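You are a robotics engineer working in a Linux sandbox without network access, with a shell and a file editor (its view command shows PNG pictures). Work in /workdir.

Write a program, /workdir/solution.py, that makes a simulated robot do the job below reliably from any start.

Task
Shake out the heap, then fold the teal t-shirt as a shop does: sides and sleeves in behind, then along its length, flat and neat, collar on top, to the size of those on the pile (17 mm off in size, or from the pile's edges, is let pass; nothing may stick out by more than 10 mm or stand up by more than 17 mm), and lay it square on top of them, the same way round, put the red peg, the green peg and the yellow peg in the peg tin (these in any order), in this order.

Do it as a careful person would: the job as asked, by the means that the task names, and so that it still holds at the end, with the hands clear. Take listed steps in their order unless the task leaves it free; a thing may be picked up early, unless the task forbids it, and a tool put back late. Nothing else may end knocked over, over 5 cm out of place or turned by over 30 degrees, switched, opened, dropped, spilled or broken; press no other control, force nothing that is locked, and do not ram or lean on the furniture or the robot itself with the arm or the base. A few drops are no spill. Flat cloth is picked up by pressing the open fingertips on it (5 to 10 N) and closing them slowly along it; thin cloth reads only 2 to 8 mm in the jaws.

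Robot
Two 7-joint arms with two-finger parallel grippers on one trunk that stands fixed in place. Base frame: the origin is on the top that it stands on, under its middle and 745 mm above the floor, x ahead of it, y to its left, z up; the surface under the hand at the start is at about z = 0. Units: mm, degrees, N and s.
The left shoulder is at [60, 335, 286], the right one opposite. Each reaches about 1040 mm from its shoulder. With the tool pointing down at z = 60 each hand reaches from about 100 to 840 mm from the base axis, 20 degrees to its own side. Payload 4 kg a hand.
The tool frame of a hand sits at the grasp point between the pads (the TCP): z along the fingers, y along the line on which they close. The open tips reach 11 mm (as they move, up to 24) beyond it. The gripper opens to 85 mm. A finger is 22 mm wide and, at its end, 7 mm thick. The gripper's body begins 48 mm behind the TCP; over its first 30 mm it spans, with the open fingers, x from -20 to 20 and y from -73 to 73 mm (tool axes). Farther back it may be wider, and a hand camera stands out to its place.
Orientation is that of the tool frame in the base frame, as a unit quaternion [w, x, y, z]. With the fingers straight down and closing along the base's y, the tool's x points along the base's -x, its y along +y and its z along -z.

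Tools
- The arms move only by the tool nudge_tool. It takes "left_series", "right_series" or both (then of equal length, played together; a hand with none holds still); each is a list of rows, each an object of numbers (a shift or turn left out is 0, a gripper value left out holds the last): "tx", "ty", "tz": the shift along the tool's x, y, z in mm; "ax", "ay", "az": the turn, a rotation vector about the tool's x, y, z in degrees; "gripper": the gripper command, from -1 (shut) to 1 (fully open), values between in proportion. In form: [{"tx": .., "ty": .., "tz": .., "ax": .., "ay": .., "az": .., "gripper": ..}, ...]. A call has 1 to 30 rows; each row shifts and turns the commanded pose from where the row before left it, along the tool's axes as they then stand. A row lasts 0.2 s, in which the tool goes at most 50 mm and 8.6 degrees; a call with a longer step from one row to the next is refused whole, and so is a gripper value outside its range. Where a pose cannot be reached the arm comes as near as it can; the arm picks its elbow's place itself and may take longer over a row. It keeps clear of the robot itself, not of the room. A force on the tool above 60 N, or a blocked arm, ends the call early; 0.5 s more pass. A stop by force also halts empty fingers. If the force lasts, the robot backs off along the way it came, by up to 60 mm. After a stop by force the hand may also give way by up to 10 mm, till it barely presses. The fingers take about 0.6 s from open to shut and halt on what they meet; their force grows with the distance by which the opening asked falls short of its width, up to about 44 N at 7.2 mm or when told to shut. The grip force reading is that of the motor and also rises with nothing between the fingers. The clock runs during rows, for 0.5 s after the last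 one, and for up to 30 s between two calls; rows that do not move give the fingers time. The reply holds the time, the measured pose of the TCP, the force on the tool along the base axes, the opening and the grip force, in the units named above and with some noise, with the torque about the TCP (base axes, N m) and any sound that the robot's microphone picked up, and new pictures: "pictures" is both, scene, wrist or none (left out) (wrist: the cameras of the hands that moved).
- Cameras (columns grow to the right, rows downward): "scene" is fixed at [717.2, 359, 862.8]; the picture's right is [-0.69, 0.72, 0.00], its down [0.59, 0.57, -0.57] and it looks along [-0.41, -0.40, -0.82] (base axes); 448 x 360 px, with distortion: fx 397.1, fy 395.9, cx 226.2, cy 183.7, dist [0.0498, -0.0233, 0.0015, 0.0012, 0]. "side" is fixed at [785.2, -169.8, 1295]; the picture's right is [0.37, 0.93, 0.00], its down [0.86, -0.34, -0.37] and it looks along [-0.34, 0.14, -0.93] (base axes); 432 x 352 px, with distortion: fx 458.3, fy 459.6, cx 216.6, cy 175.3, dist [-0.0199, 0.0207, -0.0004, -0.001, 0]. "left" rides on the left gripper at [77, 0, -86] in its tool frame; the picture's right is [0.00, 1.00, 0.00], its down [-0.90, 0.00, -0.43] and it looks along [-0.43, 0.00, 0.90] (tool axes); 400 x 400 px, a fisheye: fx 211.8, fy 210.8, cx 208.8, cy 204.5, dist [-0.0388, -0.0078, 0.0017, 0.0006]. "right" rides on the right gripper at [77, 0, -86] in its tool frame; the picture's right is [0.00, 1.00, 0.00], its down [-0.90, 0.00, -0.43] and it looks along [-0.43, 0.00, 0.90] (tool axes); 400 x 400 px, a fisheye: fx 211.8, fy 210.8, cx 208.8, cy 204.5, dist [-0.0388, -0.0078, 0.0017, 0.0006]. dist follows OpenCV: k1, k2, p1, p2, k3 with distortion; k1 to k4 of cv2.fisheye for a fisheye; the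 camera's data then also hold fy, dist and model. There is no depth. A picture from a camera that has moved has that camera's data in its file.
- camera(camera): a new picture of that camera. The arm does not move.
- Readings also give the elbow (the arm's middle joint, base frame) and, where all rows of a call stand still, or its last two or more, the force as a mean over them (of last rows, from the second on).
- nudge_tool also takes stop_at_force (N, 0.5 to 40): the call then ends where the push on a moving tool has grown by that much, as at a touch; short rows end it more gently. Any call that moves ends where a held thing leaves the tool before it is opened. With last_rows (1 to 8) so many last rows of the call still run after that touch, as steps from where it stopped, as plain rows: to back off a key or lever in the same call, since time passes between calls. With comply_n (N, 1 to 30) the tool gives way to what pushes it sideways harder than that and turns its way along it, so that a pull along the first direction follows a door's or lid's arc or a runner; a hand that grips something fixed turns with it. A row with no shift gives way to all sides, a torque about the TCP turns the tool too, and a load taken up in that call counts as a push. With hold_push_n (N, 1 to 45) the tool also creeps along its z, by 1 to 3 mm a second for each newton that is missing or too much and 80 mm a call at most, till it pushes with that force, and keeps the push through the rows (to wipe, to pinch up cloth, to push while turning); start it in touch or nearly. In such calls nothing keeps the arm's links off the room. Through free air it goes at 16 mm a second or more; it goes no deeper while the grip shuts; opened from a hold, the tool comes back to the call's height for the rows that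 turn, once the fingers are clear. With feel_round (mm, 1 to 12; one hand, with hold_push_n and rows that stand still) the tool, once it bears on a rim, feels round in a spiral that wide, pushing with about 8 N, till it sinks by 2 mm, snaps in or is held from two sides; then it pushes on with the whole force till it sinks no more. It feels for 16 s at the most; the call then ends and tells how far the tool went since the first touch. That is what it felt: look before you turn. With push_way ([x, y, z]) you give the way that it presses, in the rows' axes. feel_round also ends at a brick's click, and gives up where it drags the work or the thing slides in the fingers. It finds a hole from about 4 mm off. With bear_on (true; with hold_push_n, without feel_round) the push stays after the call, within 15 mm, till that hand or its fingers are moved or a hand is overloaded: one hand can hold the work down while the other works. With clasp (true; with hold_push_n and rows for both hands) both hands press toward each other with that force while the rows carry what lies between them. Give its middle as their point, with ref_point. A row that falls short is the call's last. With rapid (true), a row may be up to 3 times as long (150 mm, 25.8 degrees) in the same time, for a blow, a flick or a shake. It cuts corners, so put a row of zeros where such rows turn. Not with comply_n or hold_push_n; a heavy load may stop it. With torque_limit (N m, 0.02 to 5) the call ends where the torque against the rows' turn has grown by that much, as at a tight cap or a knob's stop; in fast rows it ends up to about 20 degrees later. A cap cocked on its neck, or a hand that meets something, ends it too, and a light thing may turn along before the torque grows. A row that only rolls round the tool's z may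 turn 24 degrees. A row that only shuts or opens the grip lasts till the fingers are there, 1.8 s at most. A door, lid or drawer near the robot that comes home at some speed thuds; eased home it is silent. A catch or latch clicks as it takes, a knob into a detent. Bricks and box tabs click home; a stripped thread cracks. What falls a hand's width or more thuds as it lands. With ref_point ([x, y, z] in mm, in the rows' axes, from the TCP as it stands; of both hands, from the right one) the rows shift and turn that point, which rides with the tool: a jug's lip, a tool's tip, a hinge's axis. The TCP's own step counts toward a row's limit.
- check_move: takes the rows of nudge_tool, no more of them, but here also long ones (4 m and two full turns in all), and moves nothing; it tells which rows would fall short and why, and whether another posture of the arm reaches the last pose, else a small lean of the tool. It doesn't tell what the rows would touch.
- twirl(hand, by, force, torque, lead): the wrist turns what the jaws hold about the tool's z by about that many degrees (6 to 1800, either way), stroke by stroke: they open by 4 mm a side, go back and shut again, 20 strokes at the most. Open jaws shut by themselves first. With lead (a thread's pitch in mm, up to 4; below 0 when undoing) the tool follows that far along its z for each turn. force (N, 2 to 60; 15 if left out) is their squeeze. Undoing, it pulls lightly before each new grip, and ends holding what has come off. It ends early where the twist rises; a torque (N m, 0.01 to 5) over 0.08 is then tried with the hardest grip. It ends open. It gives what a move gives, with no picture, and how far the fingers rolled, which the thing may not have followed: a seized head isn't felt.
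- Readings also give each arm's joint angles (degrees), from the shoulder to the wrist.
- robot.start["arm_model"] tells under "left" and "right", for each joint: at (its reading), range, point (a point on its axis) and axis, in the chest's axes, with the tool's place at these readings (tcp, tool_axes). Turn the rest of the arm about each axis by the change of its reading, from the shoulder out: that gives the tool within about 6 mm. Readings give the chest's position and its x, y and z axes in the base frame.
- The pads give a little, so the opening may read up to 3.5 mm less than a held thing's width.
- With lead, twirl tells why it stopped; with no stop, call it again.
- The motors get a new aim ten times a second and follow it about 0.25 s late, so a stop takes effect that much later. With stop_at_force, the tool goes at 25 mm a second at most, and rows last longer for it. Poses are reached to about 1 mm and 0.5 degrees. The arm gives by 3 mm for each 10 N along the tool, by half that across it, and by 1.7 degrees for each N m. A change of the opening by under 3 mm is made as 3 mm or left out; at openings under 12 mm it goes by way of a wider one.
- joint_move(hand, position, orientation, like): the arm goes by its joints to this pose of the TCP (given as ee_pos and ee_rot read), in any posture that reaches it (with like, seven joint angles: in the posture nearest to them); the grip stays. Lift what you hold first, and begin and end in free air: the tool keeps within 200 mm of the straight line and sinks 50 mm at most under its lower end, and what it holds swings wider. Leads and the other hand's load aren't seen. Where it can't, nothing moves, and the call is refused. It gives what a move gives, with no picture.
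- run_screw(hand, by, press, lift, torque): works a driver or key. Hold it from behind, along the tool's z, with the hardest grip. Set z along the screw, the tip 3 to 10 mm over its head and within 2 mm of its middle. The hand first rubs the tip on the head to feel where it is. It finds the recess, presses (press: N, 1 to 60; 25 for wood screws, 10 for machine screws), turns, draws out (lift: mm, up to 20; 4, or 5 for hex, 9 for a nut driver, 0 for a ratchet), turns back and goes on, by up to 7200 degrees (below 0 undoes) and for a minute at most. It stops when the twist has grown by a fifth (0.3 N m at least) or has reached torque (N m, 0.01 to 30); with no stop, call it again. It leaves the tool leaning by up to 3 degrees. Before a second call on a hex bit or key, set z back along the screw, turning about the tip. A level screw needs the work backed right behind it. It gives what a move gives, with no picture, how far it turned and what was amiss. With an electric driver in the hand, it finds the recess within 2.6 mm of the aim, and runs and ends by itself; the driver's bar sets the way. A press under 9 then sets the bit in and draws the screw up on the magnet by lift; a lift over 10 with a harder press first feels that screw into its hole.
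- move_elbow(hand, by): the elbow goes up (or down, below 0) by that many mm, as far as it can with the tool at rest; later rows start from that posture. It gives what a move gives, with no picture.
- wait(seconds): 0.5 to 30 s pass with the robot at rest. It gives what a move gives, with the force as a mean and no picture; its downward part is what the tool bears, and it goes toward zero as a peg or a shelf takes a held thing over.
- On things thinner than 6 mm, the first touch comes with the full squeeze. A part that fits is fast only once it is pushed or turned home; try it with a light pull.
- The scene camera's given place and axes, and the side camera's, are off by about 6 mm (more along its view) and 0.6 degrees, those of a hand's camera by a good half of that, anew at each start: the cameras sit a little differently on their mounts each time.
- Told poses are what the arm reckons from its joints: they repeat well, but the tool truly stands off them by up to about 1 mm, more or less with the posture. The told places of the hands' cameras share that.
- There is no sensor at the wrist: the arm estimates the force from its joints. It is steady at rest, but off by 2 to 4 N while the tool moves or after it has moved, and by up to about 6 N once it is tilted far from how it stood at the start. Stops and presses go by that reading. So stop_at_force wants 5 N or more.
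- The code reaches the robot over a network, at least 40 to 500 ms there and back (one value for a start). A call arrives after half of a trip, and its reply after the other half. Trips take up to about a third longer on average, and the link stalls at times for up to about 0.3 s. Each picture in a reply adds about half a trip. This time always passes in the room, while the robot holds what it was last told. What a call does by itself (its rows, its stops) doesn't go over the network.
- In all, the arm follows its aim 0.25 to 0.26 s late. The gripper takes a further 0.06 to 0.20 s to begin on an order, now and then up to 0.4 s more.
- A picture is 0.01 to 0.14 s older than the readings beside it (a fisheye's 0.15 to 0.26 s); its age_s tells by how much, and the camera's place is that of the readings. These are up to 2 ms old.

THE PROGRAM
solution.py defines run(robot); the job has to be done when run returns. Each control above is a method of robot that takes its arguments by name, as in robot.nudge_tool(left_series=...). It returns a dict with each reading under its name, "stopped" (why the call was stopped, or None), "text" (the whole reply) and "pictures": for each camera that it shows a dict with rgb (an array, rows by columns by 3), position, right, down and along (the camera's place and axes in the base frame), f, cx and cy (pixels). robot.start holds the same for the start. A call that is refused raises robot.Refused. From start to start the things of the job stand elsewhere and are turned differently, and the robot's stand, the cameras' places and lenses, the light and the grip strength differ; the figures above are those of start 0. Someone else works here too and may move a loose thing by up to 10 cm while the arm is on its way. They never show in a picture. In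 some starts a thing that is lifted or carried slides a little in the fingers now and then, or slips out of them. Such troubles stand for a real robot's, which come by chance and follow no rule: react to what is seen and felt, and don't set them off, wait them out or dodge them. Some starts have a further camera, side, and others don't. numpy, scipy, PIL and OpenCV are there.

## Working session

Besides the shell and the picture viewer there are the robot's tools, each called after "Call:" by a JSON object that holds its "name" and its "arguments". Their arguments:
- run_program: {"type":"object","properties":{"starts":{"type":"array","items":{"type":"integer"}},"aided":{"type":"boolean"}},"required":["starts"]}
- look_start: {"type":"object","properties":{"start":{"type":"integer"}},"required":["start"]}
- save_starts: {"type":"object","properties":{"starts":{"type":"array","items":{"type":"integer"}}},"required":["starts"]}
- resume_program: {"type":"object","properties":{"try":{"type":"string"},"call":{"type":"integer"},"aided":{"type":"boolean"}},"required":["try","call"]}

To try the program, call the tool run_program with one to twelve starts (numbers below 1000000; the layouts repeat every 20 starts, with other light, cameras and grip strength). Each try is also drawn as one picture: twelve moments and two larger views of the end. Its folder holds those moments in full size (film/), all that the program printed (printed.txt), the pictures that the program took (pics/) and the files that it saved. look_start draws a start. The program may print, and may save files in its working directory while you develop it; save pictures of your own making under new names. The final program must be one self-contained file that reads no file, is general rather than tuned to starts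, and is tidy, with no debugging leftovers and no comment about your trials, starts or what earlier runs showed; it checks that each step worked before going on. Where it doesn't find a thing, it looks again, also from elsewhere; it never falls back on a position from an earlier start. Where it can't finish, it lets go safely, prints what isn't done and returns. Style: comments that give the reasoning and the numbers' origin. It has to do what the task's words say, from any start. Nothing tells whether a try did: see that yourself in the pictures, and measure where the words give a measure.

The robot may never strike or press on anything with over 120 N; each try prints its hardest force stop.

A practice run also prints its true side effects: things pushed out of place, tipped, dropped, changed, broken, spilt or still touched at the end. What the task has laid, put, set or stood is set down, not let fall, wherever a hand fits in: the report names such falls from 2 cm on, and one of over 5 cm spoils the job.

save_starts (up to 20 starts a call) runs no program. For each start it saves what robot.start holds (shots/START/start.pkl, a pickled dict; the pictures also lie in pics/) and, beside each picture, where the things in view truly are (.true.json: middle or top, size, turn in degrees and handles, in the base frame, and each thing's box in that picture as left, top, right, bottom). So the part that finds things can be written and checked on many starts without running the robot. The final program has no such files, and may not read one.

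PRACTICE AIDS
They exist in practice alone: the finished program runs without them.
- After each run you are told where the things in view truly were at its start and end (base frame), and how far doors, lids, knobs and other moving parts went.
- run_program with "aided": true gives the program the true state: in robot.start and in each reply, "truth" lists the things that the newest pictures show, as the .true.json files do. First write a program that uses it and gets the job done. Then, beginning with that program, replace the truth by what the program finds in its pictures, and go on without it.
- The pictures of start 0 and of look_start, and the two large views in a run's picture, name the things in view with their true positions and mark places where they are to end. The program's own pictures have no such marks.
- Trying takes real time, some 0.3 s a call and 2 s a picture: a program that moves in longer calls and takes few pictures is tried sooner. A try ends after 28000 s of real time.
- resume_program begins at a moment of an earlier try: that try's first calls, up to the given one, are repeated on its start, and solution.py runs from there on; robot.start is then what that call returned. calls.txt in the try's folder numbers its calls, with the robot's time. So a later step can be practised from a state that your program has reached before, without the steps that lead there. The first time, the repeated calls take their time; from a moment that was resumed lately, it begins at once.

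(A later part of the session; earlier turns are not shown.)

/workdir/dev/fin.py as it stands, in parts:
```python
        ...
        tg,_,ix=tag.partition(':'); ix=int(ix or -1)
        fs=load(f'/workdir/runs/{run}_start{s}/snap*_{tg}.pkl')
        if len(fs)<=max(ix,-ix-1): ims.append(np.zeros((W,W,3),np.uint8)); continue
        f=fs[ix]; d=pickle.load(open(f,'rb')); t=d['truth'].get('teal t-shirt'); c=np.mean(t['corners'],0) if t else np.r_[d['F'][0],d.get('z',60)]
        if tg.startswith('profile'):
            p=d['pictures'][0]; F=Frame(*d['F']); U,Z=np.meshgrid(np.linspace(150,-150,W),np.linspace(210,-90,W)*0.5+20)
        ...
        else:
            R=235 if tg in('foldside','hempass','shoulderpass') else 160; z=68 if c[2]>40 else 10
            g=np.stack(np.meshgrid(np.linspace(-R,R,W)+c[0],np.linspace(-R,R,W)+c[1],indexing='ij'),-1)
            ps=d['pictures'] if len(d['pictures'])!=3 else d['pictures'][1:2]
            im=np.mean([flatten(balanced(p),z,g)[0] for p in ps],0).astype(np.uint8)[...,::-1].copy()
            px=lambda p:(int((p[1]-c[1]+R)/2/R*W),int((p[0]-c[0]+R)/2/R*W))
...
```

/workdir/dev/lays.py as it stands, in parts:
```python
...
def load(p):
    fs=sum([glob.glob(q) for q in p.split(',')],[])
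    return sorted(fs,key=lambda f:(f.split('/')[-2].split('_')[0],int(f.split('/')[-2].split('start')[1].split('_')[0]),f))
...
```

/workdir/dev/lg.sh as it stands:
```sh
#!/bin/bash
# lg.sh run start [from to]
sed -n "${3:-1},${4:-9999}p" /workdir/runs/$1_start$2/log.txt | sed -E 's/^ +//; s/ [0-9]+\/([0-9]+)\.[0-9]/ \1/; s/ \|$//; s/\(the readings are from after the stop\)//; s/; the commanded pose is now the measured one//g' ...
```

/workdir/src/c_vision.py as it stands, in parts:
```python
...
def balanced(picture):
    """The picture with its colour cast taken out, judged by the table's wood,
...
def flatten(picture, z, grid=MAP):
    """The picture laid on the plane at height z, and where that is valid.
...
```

View /workdir/view/a.png

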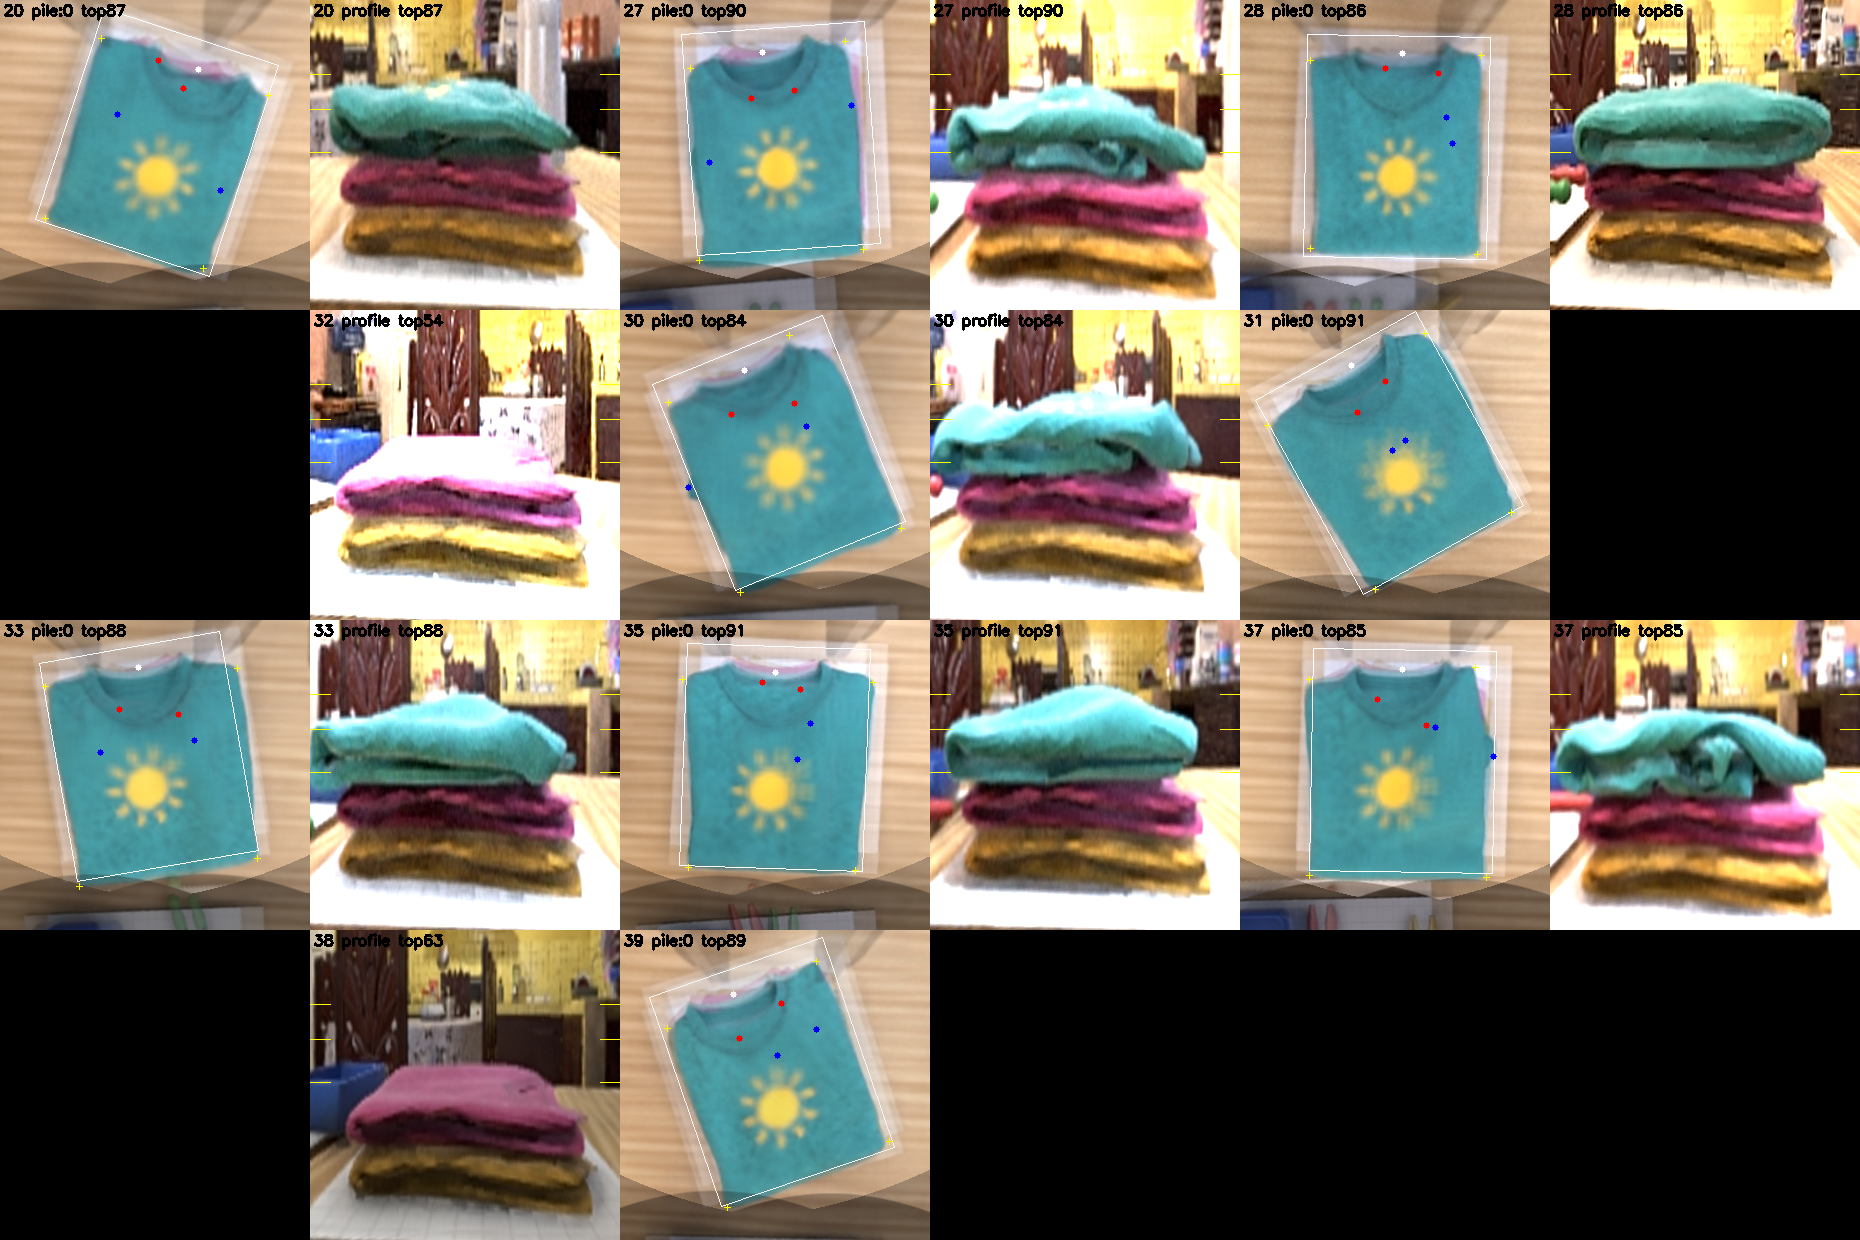

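```bash
cd /workdir && cat > dev/ctx.sh <<'EOF'
#!/bin/bash
# ctx.sh run start pattern before after [nth]
n=$(grep -nE "$3" /workdir/runs/$1_start$2/log.txt | sed -n "${6:-1}p" | cut -d: -f1)
echo "--- $2"; W=${W:-400} /workdir/dev/lg.sh $1 $2 $((n-$4)) $((n+$5)) | grep -v "^SNAP" | sed -E 's/ hand out of reach, approached as far as the arm can//g; s/ \(1 is at the shoulder\)//g; s/ w85\.[0-9]//g'
EOF
chmod +x dev/ctx.sh; dev/ctx.sh 010 32 FAILED 9 14; dev/ctx.sh 010 38 FAILED 7 3; dev/ctx.sh 010 36 FAILED 14 2; dev/ctx.sh 010 30 FAILED 12 22; dev/ctx.sh 010 37 FAILED 6 1
```

```text
--- 32
package [323.2 -45.9] 2.7 227.1 203.0
DEMAND {'size': 7.8}
== transfer
package [323.2 -45.9] 2.7 227.1 203.0
#81 225 pinch n15 L[414,29,38] w56.4 f[0,-1,2] j[24,39,-94] e591 R[421,-111,37] w56.0 f[2,0,1] j[7,31,-110] e616
#82 226 pinch n2 L[414,29,27] w56.8 f[0,-1,10] j[24,38,-94] e585 R[420,-112,27] w56.8 f[-1,0,8] j[7,30,-109] e610
#83 229 pinch n8 L[389,34,31] w7.6 f[1,0,6] j[24,35,-95] e598 R[396,-113,31] w8.4 f[3,2,8] j[6,27,-112] e621
#84 237 transfer n26 L[194,-379,312] w7.6 f[8,-14,-1] j[24,57,-148] e610 R[255,-543,314] w8.0 f[-7,12,0] j[-117,105,-78] e542 |left: row 24 (row 24: the arm would meet the other arm; short by 24.0 mm and 1.0 degrees)
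FAILED a move fell short
== abandon
#85 237 abandon n1 L[194,-379,312] w7.6 f[8,-15,-1] j[24,57,-148] e611 R[254,-543,314] w8.0 f[-7,12,0] j[-117,105,-79] e542
#86 243 abandon n26 L[286,23,42] w7.6 f[1,-14,6] j[18,27,-107] e629 R[295,-145,38] w8.4 f[2,12,9] j[-51,35,-170] e599
#87 245 release n5 L[285,30,128] w34.4 f[0,1,1] j[26,43,-114] e668 R[292,-152,124] w34.4 f[0,-1,0] j[-64,45,-145] e654
#88 249 look n14 L[390,76,400] w84.8 f[0,-2,1] j[20,93,-33] e693 R[391,-194,399] f[0,-2,0] j[-103,104,-64] e627
#89 254 repose n0 L[390,76,400] w84.8 f[0,-1,1] j[20,93,-33] e693 R[390,-195,400] f[1,-1,-1] j[-2,91,-22] e704
hem 183 5.4 print False
lie [433.2 -54.3] -170 {'narrow': 494, 'short': 227, 'skew': 0, 'ragged': 34, 'creased': 3}
== hem_pass
#90 258 pinch n17 L[409,16,36] w40.0 f[0,0,3] j[28,41,-114] e585 R[428,-127,37] w40.8 f[0,-1,1] j[6,31,-103] e616
#91 259 pinch n2 L[408,17,28] w40.4 f[1,-2,9] j[28,40,-114] e580 R[430,-126,26] w40.8 f[-1,0,8] j[6,29,-102] e610
#92 262 pinch n8 L[402,16,30] w4.4 f[4,-1,9] j[28,39,-114] e584 R[423,-127,28] w6.8 f[2,1,6] j[6,28,-102] e614
#93 265 hoist n11 L[423,44,503] w2.4 f[2,-16,1] j[36,105,-109] e687 R[425,-158,503] w4.0 f[-1,14,-2] j[12,105,-100] e700 STOP stopped in row 11 (right hand): the arm was blocked |stops so far: 1 |stopped in row 11 (right hand): the arm was blocked
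--- 38
== transfer
package [323.8 -52.4] -4.6 228.7 187.8
#75 215 pinch n16 L[420,14,37] w56.4 f[1,-1,2] j[27,42,-102] e582 R[415,-132,37] w56.0 f[0,-1,0] j[10,30,-112] e620
#76 216 pinch n2 L[420,11,27] w56.8 f[0,2,7] j[26,41,-102] e575 R[415,-132,26] w57.2 f[-2,-2,9] j[9,28,-112] e614
#77 219 pinch n8 L[396,11,32] w7.6 f[4,-1,8] j[26,39,-103] e587 R[392,-128,32] w7.2 f[3,0,8] j[10,26,-114] e623
#78 225 transfer n23 L[158,-361,317] w7.2 f[0,0,-1] j[24,85,-151] e568 R[181,-508,319] w6.8 f[0,0,0] j[54,95,-79] e603
#79 226 transfer n15 L[158,-362,297] w7.2 f[2,-1,-1] j[24,84,-150] e560 R[181,-510,284] w6.8 f[0,2,-2] j[57,90,-80] e596 |left: row 2 (row 2: the arm would meet the other arm; short by 14.0 mm and 1.0 degrees)
FAILED a move fell short
== abandon
#80 227 abandon n1 L[157,-361,300] w7.2 f[1,-1,-1] j[24,85,-151] e561 R[181,-510,299] w6.8 f[0,0,-1] j[56,92,-80] e600
#81 233 abandon n25 L[239,26,39] w7.2 f[3,-2,3] j[17,24,-114] e636 R[233,-123,39] w6.8 f[1,1,2] j[36,22,-73] e641
--- 36
#52 134 fold_side n14 L[582,34,38] w2.4 f[0,0,1] j[-6,64,-40] e506 R[277,98,38] w4.0 f[2,0,1] j[2,24,-48] e610
#53 137 release n9 L[581,-6,107] w30.4 f[0,1,-2] j[-6,77,-40] e516 R[275,58,107] w30.0 f[0,2,1] j[3,31,-48] e657
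#54 140 look n12 L[390,189,401] f[0,-1,0] j[-10,91,-24] e704 R[391,-80,400] f[0,0,0] j[11,93,-35] e695
edges 1 [83. 87. 88. 88. 87. 86. 85.]
edges -1 [93. 96. 94. 93. 91. 92. 91.]
DEMAND {'size': -3.1}
== fold_length
package [466.   50.9] -1.0 439.1 183.2
#55 144 pinch n16 L[657,117,37] w46.4 f[0,0,0] j[9,61,-103] e501 R[652,-22,36] w46.4 f[1,-1,-1] j[27,70,-106] e459
#56 145 pinch n2 L[658,118,26] w46.4 f[0,-1,4] j[9,59,-104] e496 R[653,-23,26] w46.8 f[0,-1,2] j[28,69,-105] e451
#57 147 pinch n8 L[637,118,29] w4.3 f[1,-1,4] j[9,56,-104] e515 R[634,-22,29] w3.6 f[1,0,4] j[28,65,-104] e471
#58 152 fold_length n23 L[237,123,38] w4.3 f[2,0,5] j[22,10,-151] e645 R[236,-16,38] w3.6 f[1,1,4] j[29,18,-134] e627
#59 154 release n9 L[211,123,36] w30.4 f[0,0,0] j[21,13,-153] e645 R[201,-17,38] w30.4 f[0,0,0] j[31,18,-138] e628 |left: row 6 (row 6: the arm would meet the other arm; short by 7.0 mm and 1.0 degrees)
FAILED a move fell short
== abandon
#60 158 look n18 L[390,189,400] w84.8 f[0,0,-1] j[45,91,-17] e703 R[390,-79,399] f[0,-1,0] j[44,94,-26] e690
--- 30
#68 183 release n9 L[222,12,107] w30.0 f[1,0,0] j[31,22,-145] e676 R[231,-129,106] w29.5 f[0,-1,-1] j[36,29,-142] e684
#69 187 look n16 L[391,-66,400] f[1,0,1] j[20,101,-44] e650 R[390,-335,400] f[0,1,0] j[81,94,-21] e686
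#70 193 repose n0 L[391,-66,400] f[1,0,2] j[20,101,-44] e650 R[390,-335,400] f[-1,-1,1] j[2,91,1] e706
#71 197 park n13 L[402,439,318] f[0,-1,1] j[44,77,25] e702 R[390,-335,400] f[-1,0,2] j[2,91,1] e706
#72 203 view_from_above n25 L[402,439,318] f[0,-1,1] j[44,77,25] e702 R[272,635,238] f[0,1,0] j[-9,41,-67] e352 |right: row 23 (row 23: joint 4 at its end; short by 18.0 mm and 1.0 degrees)
UNTANGLE
#73 204 untangle n2 L[401,440,408] f[1,0,1] j[43,93,24] e703 R[273,635,238] f[0,1,0] j[-9,40,-67] e352
#74 206 untangle n2 L[401,440,408] f[0,0,0] j[43,93,24] e703 R[273,634,328] f[-1,1,-1] j[-25,12,-49] e446
#75 208 repose n0 L[400,440,320] f[1,-1,2] j[24,77,22] e703 R[273,634,329] f[-1,2,1] j[-25,12,-48] e445
#76 213 repose n0 L[400,440,320] f[1,-1,2] j[24,77,22] e703 R[400,-440,320] f[1,1,1] j[23,76,22] e703
#77 220 view_from_above n27 L[400,440,320] f[1,-1,2] j[24,77,22] e703 R[279,634,232] f[1,1,0] j[7,40,-66] e354 |right: row 25 (row 25: joint 4 at its end; short by 20.0 mm and 1.0 degrees)
FAILED a move fell short
== abandon
#78 223 look n24 L[402,305,355] f[0,-1,2] j[13,83,-4] e705 R[302,348,280] f[-2,0,2] j[-20,26,-36] e625 STOP stopped in row 12 (right hand): the force on the tool passed its limit at 60 N  (hand on the other arm) |stops so far: 1, the hardest at 60 N |stopped in row 12 (right hand): the force on the tool passed its limit at 60 N (the readings are from after the stop) (hand on the other 
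UNTANGLE
#79 224 untangle n2 L[401,306,420] f[0,0,2] j[13,94,-4] e706 R[302,348,279] f[-1,2,2] j[-20,27,-37] e624 |stops so far: 1, the hardest at 60 N
#80 225 untangle n2 L[402,306,420] f[1,-1,0] j[13,94,-4] e706 R[303,348,370] f[-1,0,2] j[-14,41,-46] e644 |stops so far: 1, the hardest at 60 N
#81 231 repose n0 L[401,306,420] f[0,0,2] j[13,94,-4] e706 R[400,-440,320] f[2,1,2] j[20,76,21] e703 |stops so far: 1, the hardest at 60 N
#82 233 repose n0 L[400,440,320] f[2,0,1] j[22,76,22] e703 R[400,-440,320] f[2,1,1] j[20,76,21] e703 |stops so far: 1, the hardest at 60 N
#83 236 look n12 L[390,81,400] f[0,1,0] j[-2,93,-38] e695 R[390,-188,400] f[0,-2,0] j[1,91,-23] e704 |stops so far: 1, the hardest at 60 N
hem 226 3.2 print True
lie [ 310.  -149.2] 119 {'narrow': 316, 'short': 405, 'skew': 156, 'ragged': 55, 'creased': 9}
== hem_pass
#84 240 pinch n11 L[446,-140,38] w40.0 f[1,0,1] j[-1,56,-50] e523 R[253,-130,38] w40.5 f[0,0,2] j[-2,14,-52] e653 |stops so far: 1, the hardest at 60 N
#85 241 pinch n2 L[447,-140,30] w40.5 f[0,0,11] j[-1,55,-50] e519 R[254,-129,25] w40.7 f[-1,0,8] j[-2,10,-52] e643 |stops so far: 1, the hardest at 60 N
#86 244 pinch n8 L[448,-132,32] w3.2 f[0,-1,9] j[-1,54,-50] e525 R[255,-120,27] w3.2 f[1,-3,9] j[-2,12,-52] e644 |stops so far: 1, the hardest at 60 N
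#87 247 hoist n14 L[430,75,500] w2.8 f[1,-30,-1] j[17,104,-113] e691 R[434,-182,499] w3.2 f[0,30,1] j[-31,104,71] e696 |stops so far: 1, the hardest at 60 N
Trying again: a move fell short
== abandon
#88 248 abandon n1 L[431,76,500] w2.8 f[0,-30,-1] j[17,104,-113] e691 R[434,-182,499] w3.2 f[0,30,1] j[-31,104,71] e696 |stops so far: 1, the hardest at 60 N
#89 252 abandon n16 L[299,72,45] w2.4 f[0,-13,1] j[8,20,-122] e645 R[302,-167,40] w3.2 f[-1,11,0] j[-14,8,27] e652 STOP stopped in row 16 (right hand): the arm was blocked |stops so far: 2, the hardest at 60 N |stopped in row 16 (right hand): the arm was blocked
Trying again: a move stopped in row 16 (right hand): the arm was blocked
#90 255 release n5 L[296,80,132] w34.4 f[0,0,0] j[16,38,-127] e684 R[299,-177,128] w34.0 f[0,0,0] j[-39,31,42] e692 |stops so far: 2, the hardest at 60 N
--- 37
#61 173 look n12 L[389,198,400] f[0,-2,-2] j[-18,91,-24] e704 R[389,-71,399] f[0,0,-1] j[13,93,-36] e693
edges -1 [93. 94. 93. 91. 88. 88. 83.]
== fold_side
#63 177 pinch n12 L[628,267,37] w40.3 f[0,-2,-1] j[-12,51,-14] e543 R[335,220,39] w40.3 f[1,0,0] j[8,58,-59] e518
#64 178 pinch n2 L[628,268,26] w40.9 f[1,-2,4] j[-12,49,-14] e538 R[338,222,36] w41.6 f[-3,-1,18] j[7,54,-57] e521
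FAILED a move fell short
== abandon
```

```bash
cd /workdir && grep -h "^hem " runs/010_start*/log.txt | awk '{print $2, $3}' | sort -n | tr '\n' ';' | cut -c1-1500; python3 - <<'EOF'
import re
s=open('dev/fin.py').read()
s=s.replace("""        fs=load(f'/workdir/runs/{run}_start{s}/snap*_{tg}.pkl')
""","""        fs=load(f'/workdir/runs/{run}_start{s}/snap*_{tg}.pkl')
        if tg=='open':
            al=load(f'/workdir/runs/{run}_start{s}/snap*.pkl'); fs=[a for a,b in zip(al,al[1:]) if 'foldside' in b and 'foldside' not in a]
""").replace("tg in('foldside',","tg in('open','foldside',").replace("R=235","R=255")
s=s.replace("ps=d['pictures'] if len(d['pictures'])!=3 else d['pictures'][1:2]","ps=d['pictures'] if len(d['pictures'])<3 else d['pictures'][:1]+d['pictures'][3:]")
s=s.replace("im=np.mean([flatten(balanced(p),z,g)[0] for p in ps],0)","im=np.mean([flatten(p if d.get('done') else balanced(p),z,g)[0] for p in ps],0)")
open('dev/fin.py','w').write(s)
EOF
python3 dev/fin.py 010 27,28,31,35,37 open,foldside:-2,foldside:-1,foldlength,pile:0 375
```

```text
180 7.8;182 7.8;183 5.4;183 7.7;183 7.8;183 7.9;183 7.9;184 9.4;185 7.8;185 8.8;186 4.0;194 9.8;196 9.9;207 8.6;210 10.1;210 10.2;212 10.1;215 2.8;217 13.9;226 3.2;229 9.5;245 11.9;251 6.9;255 4.1;258 13.0;265 8.5;269 14.0;270 6.5;273 8.3;274 6.3;279 4.3;279 9.0;284 3.6;286 12.6;289 10.1;292 9.2;293 13.1;297 3.0;300 3.6;302 4.2;305 2.7;305 4.1;306 1.5;306 1.9;307 10.8;307 3.4;309 3.0;309 3.2;310 4.0;311 2.9;312 1.7;312 2.0;312 2.6;313 1.6;313 2.0;313 2.2;313 3.1;313 4.0;314 0.7;314 1.1;314 2.0;314 3.1;314 9.9;315 2.2;316 0.8;316 1.5;316 1.7;316 2.3;317 0.9;317 1.0;317 1.2;317 1.2;317 2.3;317 2.4;318 2.1;319 0.9;319 1.1;319 1.3;319 1.3;320 1.0;320 1.2;320 12.3;321 0.8;321 1.0;321 1.4;322 0.9;322 1.0;323 1.7;323 10.7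;324 0.8;324 1.4;325 12.7;327 2.6;340 11.6;
```

View /workdir/view/a.png

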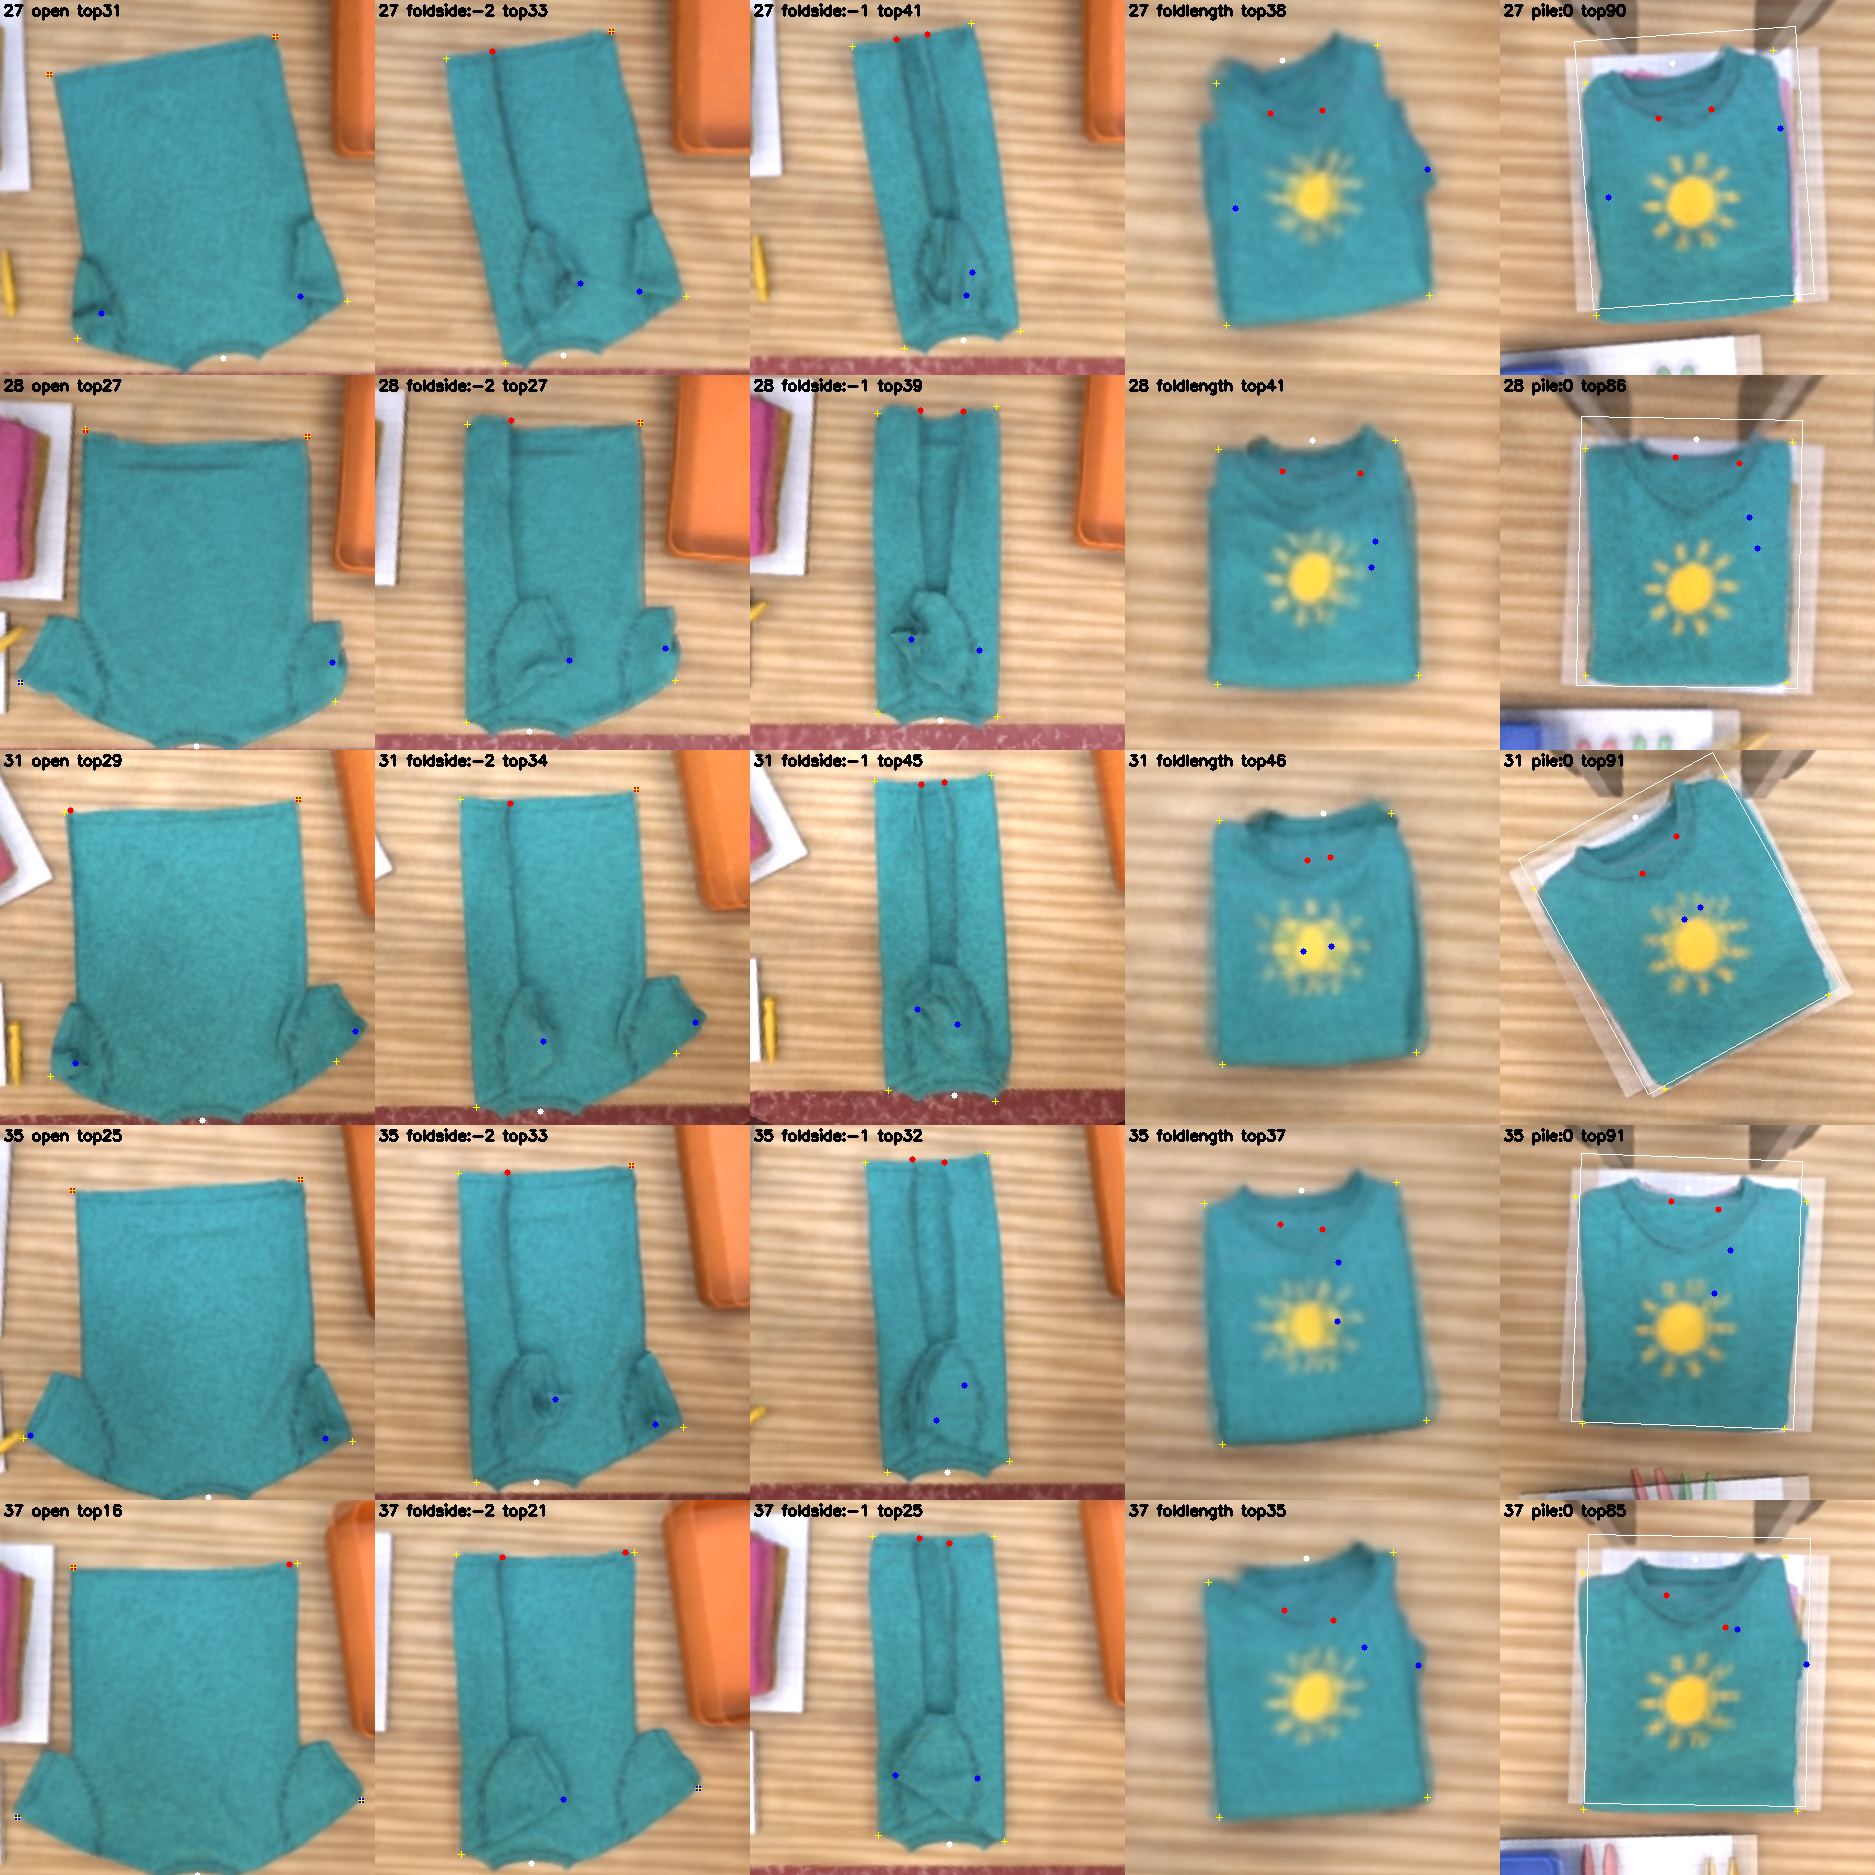

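```bash
cd /workdir && ls && wc -l src/*.py dev/* 2>/dev/null && cat src/a_geometry.py src/b_arms.py
```

```text
dev
old
pics
runs
shots
solution.py
src
start0
view
   159 src/a_geometry.py
   176 src/b_arms.py
   326 src/c_vision.py
    57 src/d_table.py
   199 src/e_cloth.py
   254 src/f_open.py
   253 src/g_fold.py
   179 src/h_pegs.py
    42 src/i_job.py
     2 dev/build.sh
    26 dev/cam0.py
     4 dev/ctx.sh
    16 dev/e1.py
    49 dev/e2.py
   110 dev/e3.py
    25 dev/e4.py
    43 dev/e5.py
    52 dev/e6.py
    30 dev/e7.py
    31 dev/e8.py
    35 dev/fake.py
    36 dev/fin.py
    86 dev/harness.py
    26 dev/lays.py
     3 dev/lg.sh
    82 dev/lib0.py
    13 dev/meas.py
    22 dev/mont.py
    11 dev/reach.py
    16 dev/rows.py
    16 dev/sheet.py
     4 dev/sm.sh
  2383 total
import itertools
from contextlib import suppress

import cv2
import numpy as np
from scipy import ndimage, optimize
from scipy.spatial.transform import Rotation

HANDS = ('left', 'right')
SIDE = {'left': 1, 'right': -1}
OTHER = {'left': 'right', 'right': 'left'}
SHOULDER = {hand: np.array([60.0, 335 * SIDE[hand], 286]) for hand in HANDS}
PEGS = ('red', 'green', 'yellow')

# The shirt as it measures when it lies open (mm, from the middle of its hem).
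WIDTH = 316.0        # across the body
LENGTH = 422.0       # to the two points of the neck
NECK = 55.0          # from the middle line to each of them
SLOPE = 0.47         # fall of the shoulders beyond them


class Trouble(Exception):
    """A step did not work; the message says which."""


class Missed(Trouble):
    """A pinch took no cloth, so the shirt still lies as it did."""


# ---------------------------------------------------------------- geometry

def unit(v):
    v = np.asarray(v, float)
    return v / (np.linalg.norm(v) + 1e-9)


def way(degrees):
    return np.array([np.cos(np.radians(degrees)), np.sin(np.radians(degrees))])


def bearing(v):
    return float(np.degrees(np.arctan2(v[1], v[0])))


def wrap(degrees, period=360.0, middle=0.0):
    return (degrees - middle + period / 2) % period - period / 2 + middle


def turned(points, degrees):
    c, s = way(degrees)
    return np.asarray(points, float) @ np.array([[c, s], [-s, c]])


def pose(xy, z, heading=0.0, lean=(0.0, 0.0)):
    """A hand pose as six numbers that can be blended linearly.

    heading is the side of the tool on which the camera sits (the jaws close
    across it); lean is the way and angle by which the fingers leave the
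    vertical. Blending headings never winds the wrist through its limit.
    """
    return np.array([xy[0], xy[1], z, heading, lean[0], lean[1]], float)


def attitude(p):
    return (Rotation.from_rotvec([p[5], -p[4], 0], degrees=True)
            * Rotation.from_euler('xz', [180, p[3]], degrees=True))


def pointing(p):
    return attitude(p).apply([0, 0, 1])


def shifted(p, dx=0.0, dy=0.0, dz=0.0):
    return p + np.array([dx, dy, dz, 0, 0, 0])


def tip_reach(opening):
    """How far the fingertips stand beyond the TCP: they swing on 57 mm links,
    from the given 11 mm when open to 24 mm when shut."""
    return np.sqrt(57.15 ** 2 - (opening / 2 - 5.3) ** 2) - 32.4


def strain(hand, poses):
    """How far poses lie outside the arm's comfortable range (0 inside it).

    From the arm model: upper arm 421, forearm 314, wrist to TCP 310 mm. The
    elbow's limits keep the wrist 245 to 735 mm from the shoulder, and the wrist
    bends by 117 degrees at most. The other arm fills 230 mm round its shoulder.
    """
    poses = np.atleast_2d(poses)
    angle = np.linalg.norm(poses[:, 4:], axis=1, keepdims=True) + 1e-9
    tool = np.c_[poses[:, 4:] / angle * np.sin(np.radians(angle)), -np.cos(np.radians(angle))]
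    wrist = poses[:, :3] - 310 * tool
    span = wrist - SHOULDER[hand]
    length = np.linalg.norm(span, axis=1)
    along = span / length[:, None]
    up = [0, 0, 1] - along * along[:, 2:]
    up /= np.linalg.norm(up, axis=1, keepdims=True) + 1e-9
    a = np.clip((421 ** 2 - 314 ** 2 + length ** 2) / (2 * length), 0, 421)
    forearm = span - a[:, None] * along - np.sqrt(421 ** 2 - a ** 2)[:, None] * up
    bend = np.degrees(np.arccos(np.clip(
        (forearm * tool).sum(1) / np.linalg.norm(forearm, axis=1), -1, 1)))
    return (np.maximum(0, length - 712) + np.maximum(0, 275 - length) + 3 * np.maximum(0, bend - 106)
            + np.maximum(0, 230 - np.linalg.norm(wrist - SHOULDER[OTHER[hand]], axis=1)))


def unwound(hand, xy, heading, roll=158):
    """The nearest heading that keeps the wrist's roll off its end at 175 degrees."""
    ahead = bearing(np.asarray(xy)[:2] - SHOULDER[hand][:2])
    return float(np.clip(heading, ahead - roll, ahead + roll))


def eased(hand, p):
    """The pose with the least change of lean that the arm reaches well."""
    change = np.stack(np.meshgrid(*[np.arange(-60, 61, 3.0)] * 2), -1).reshape(-1, 2)
    poses = p + np.c_[np.zeros((len(change), 4)), change]
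    return poses[np.argmin(2 * strain(hand, poses) + np.linalg.norm(change, axis=1))]


def tip_pose(hand, xy, z, heading, lean=(0.0, 0.0)):
    """The pose that has the shut fingertips at a place. Cloth takes a twist,
    so heading and lean give way where the arm needs it."""
    tip = np.r_[xy, z]
    p = pose(xy, z, unwound(hand, xy, heading), lean)
    p[:3] = tip - tip_reach(0) * pointing(p)
    p = eased(hand, p)
    p[:3] = tip - tip_reach(0) * pointing(p)
    return p


def tip_of(p):
    return p[:3] + tip_reach(0) * pointing(p)


# A hand as balls (x, y, z in its tool frame, radius): knuckles, body, wrist and camera.
BALLS = np.array([[0, 35, -45, 28], [0, -35, -45, 28], [0, 0, -110, 45], [0, 0, -180, 48], [0, 0, -250, 50],
                  [0, 0, -310, 55], [80, 25, -100, 32], [80, -25, -100, 32]], float)


def gap(p, q):
    """The room between two hands."""
    a, b = (r[:3] + attitude(r).apply(BALLS[:, :3]) for r in (p, q))
    return (np.linalg.norm(a[:, None] - b, axis=-1) - BALLS[:, 3:] - BALLS[:, 3]).min()


class Frame:
    """Axes on the table: u along the heading, v to the left of it."""

    def __init__(self, origin, heading):
        self.origin = np.asarray(origin, float)
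        self.heading = float(heading)

    def at(self, u, v):
        return self.origin + turned(np.stack(np.broadcast_arrays(u, v), -1), self.heading)

    def local(self, xy):
        return turned(np.asarray(xy)[..., :2] - self.origin, -self.heading)


# -------------------------------------------------------------------- arms

HOME = {hand: pose([400, SIDE[hand] * 440], 320) for hand in HANDS}


class Arms:
    """Turns lists of poses into rows, and keeps the latest readings."""

    def __init__(self, robot):
        self.robot = robot
        self.read = robot.start
        self.goal = {}
        self.aim = {}
        for hand in HANDS:
            # The last joint's reading tells which way round the heading is wound.
            self.goal[hand] = pose((0, 0), 0, -SIDE[hand] * self.joints(hand)[6])
            self.resync(hand)

    def position(self, hand):
        return np.array(self.read[hand + '_ee_pos'], float)

    def rotation(self, hand):
        w, x, y, z = self.read[hand + '_ee_rot']
        return Rotation.from_quat([x, y, z, w])

    def joints(self, hand):
        return self.read[hand + '_joint angles']

    def opening(self, hand):
        return self.read[hand + '_gripper_width']

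    def force(self, hand):
        return np.array(self.read[hand + '_wrist_force'], float)

    def resync(self, hand):
        """Take the measured pose as the one that the next rows start from."""
        position, rotation = self.position(hand), self.rotation(hand)
        self.aim[hand] = (position, rotation)
        tool = rotation.apply([0, 0, 1])
        lean = unit(tool[:2]) * np.degrees(np.arccos(np.clip(-tool[2], -1, 1)))
        upright = Rotation.from_rotvec([-lean[1], lean[0], 0], degrees=True) * rotation
        heading = wrap(bearing(upright.apply([1, 0, 0])), middle=self.goal[hand][3])
        self.goal[hand] = pose(position, position[2], heading, lean)

    def repose(self, hand, p):
        """Go to p by the joints, elbow up and the wrist mid-range, if the robot finds a way."""
        x, y, z, w = attitude(p).as_quat()
        try:
            self.read = self.robot.joint_move(
                hand=hand, position=p[:3].tolist(), orientation=[w, x, y, z], like=[25, 25, 0, 95, 0, 65, 0])
        except self.robot.Refused:
            return False
        self.goal[hand] = p
        self.resync(hand)
        return not self.read['stopped']

    def untangle(self):
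        """Bring both hands home when the arms are in each other's way. A joint
        move may sink by 50 mm, so it starts no lower than 170."""
        waiting = list(HANDS)
        for forward, aside, up in [(0, 0, 90), (0, 120, 40), (90, 0, 40), (-90, 60, 40)] * 2:
            for hand in waiting:
                p = shifted(self.goal[hand], forward, SIDE[hand] * aside, up)
                p[0], p[2] = np.clip(p[0], 220, 640), min(p[2], 420)
                with suppress(Trouble):
                    self.move({hand: [eased(hand, p)]})
            for hand in waiting * 2:
                if hand in waiting and self.goal[hand][2] > 170 and self.repose(hand, HOME[hand]):
                    waiting.remove(hand)
            if not waiting:
                return
        raise Trouble('the arms are stuck')

    def travel(self, posts, pictures='none'):
        """Take empty hands to poses in free air, first up over all that is on the table."""
        def legs():
            return {hand: [eased(hand, shifted(self.goal[hand], dz=max(0, 150 - self.goal[hand][2]))), (post, 85)]
                    for hand, post in posts.items()}

        try:
            self.move(legs(), pictures=pictures)
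        except Trouble:
            self.untangle()
            self.move(legs(), pictures=pictures)

    def plan(self, legs, step, twist):
        """The waypoints, a row apart, of legs that are played together:
        {hand: [pose or (pose, opening[, least rows])]}."""
        points = {hand: [(self.goal[hand], None)] for hand in legs}
        for i in range(max(map(len, legs.values()))):
            now = {}
            count = 1
            for hand, path in legs.items():
                start = points[hand][-1][0]
                leg = path[i] if i < len(path) else start
                p, opening, least = (leg + (1,))[:3] if isinstance(leg, tuple) else (leg, None, 1)
                turn = np.hypot(p[3] - start[3], np.linalg.norm(p[4:] - start[4:]))
                count = max(count, least, np.linalg.norm(p[:3] - start[:3]) / step, turn / twist)
                now[hand] = (start, p, opening)
            count = int(np.ceil(count))
            for hand, (start, p, opening) in now.items():
                points[hand] += [(start + (p - start) * k / count, opening) for k in range(1, count + 1)]
        return {hand: path[1:] for hand, path in points.items()}

    def series(self, points):
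        """Waypoints as the tool's arguments: steps along the tool's own axes."""
        series = {}
        for hand, path in points.items():
            position, rotation = self.aim[hand]
            rows = series[hand + '_series'] = []
            for p, opening in path:
                shift = rotation.inv().apply(p[:3] - position)
                turn = (rotation.inv() * attitude(p)).as_rotvec(degrees=True)
                position, rotation = p[:3], attitude(p)
                rows.append(dict(zip(('tx', 'ty', 'tz', 'ax', 'ay', 'az'), np.r_[shift, turn].round(3).tolist())))
                if opening is not None:
                    rows[-1]['gripper'] = float(np.clip(opening / 42.5 - 1, -1, 1))
        return series

    def reaches(self, legs):
        """Whether the arms could play these legs from where they are."""
        return 'short by' not in self.robot.check_move(**self.series(self.plan(legs, 400, 60)))['text']

    def move(self, legs, step=46.0, loaded=False, pictures='none', **options):
        """Play legs together.

        Rows add to the commanded pose, not to the measured one. In free air
        the two agree, so the measured pose is taken over to shed drift; a
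        loaded hand is bent away from its command, which is then kept. Falling
        short, or any stop but a touch that was asked for, is raised as Trouble.
        """
        points = self.plan(legs, step, 7.5)
        if pictures == 'wrist':
            # The arm lags by 0.25 s and the picture by as much again: stand still for it.
            points = {hand: path + path[-1:] * 2 for hand, path in points.items()}
        total = len(next(iter(points.values())))
        for i in range(0, total, 30):
            part = {hand: path[i:i + 30] for hand, path in points.items()}
            self.read = self.robot.nudge_tool(**self.series(part), **options,
                                              pictures=pictures if i + 30 >= total else 'none')
            stopped = self.read['stopped']
            for hand, path in part.items():
                self.goal[hand] = path[-1][0]
                self.aim[hand] = (self.goal[hand][:3], attitude(self.goal[hand]))
            short = any(np.linalg.norm(self.position(hand) - self.goal[hand][:3]) > 12 for hand in legs)
            if stopped or short or not loaded:
                for hand in legs:
                    self.resync(hand)
            if stopped and 'stop_at_force' in options:
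                break
            if stopped or short:
                raise Trouble('a move %s' % (stopped or 'fell short'))
        return self.read

    def insist(self, legs, **options):
        """A move that opens or shuts the jaws. The robot halts it when cloth
        shifts between them, so what is left of it is played again."""
        for _ in range(2):
            try:
                return self.move(legs, **options)
            except Trouble:
                if 'left the tool' not in (self.read['stopped'] or ''):
                    raise
                done = min(np.argmin([np.linalg.norm((leg[0] if isinstance(leg, tuple) else leg)[:3]
                                                     - self.position(hand)) for leg in path])
                           for hand, path in legs.items())
                legs = {hand: path[done:] for hand, path in legs.items()}
        return self.move(legs, **options)

    def touch_down(self, hand, lowest):
        """Sink till the hand meets something, or its TCP is at the lowest height.
        At 12 mm a second the stop's delay adds 10 N; 6 N is above the reading's noise."""
        p = self.goal[hand]
        self.move({hand: [shifted(p, dz=lowest - p[2])]}, step=2.5, stop_at_force=6)
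        return self.goal[hand]
```

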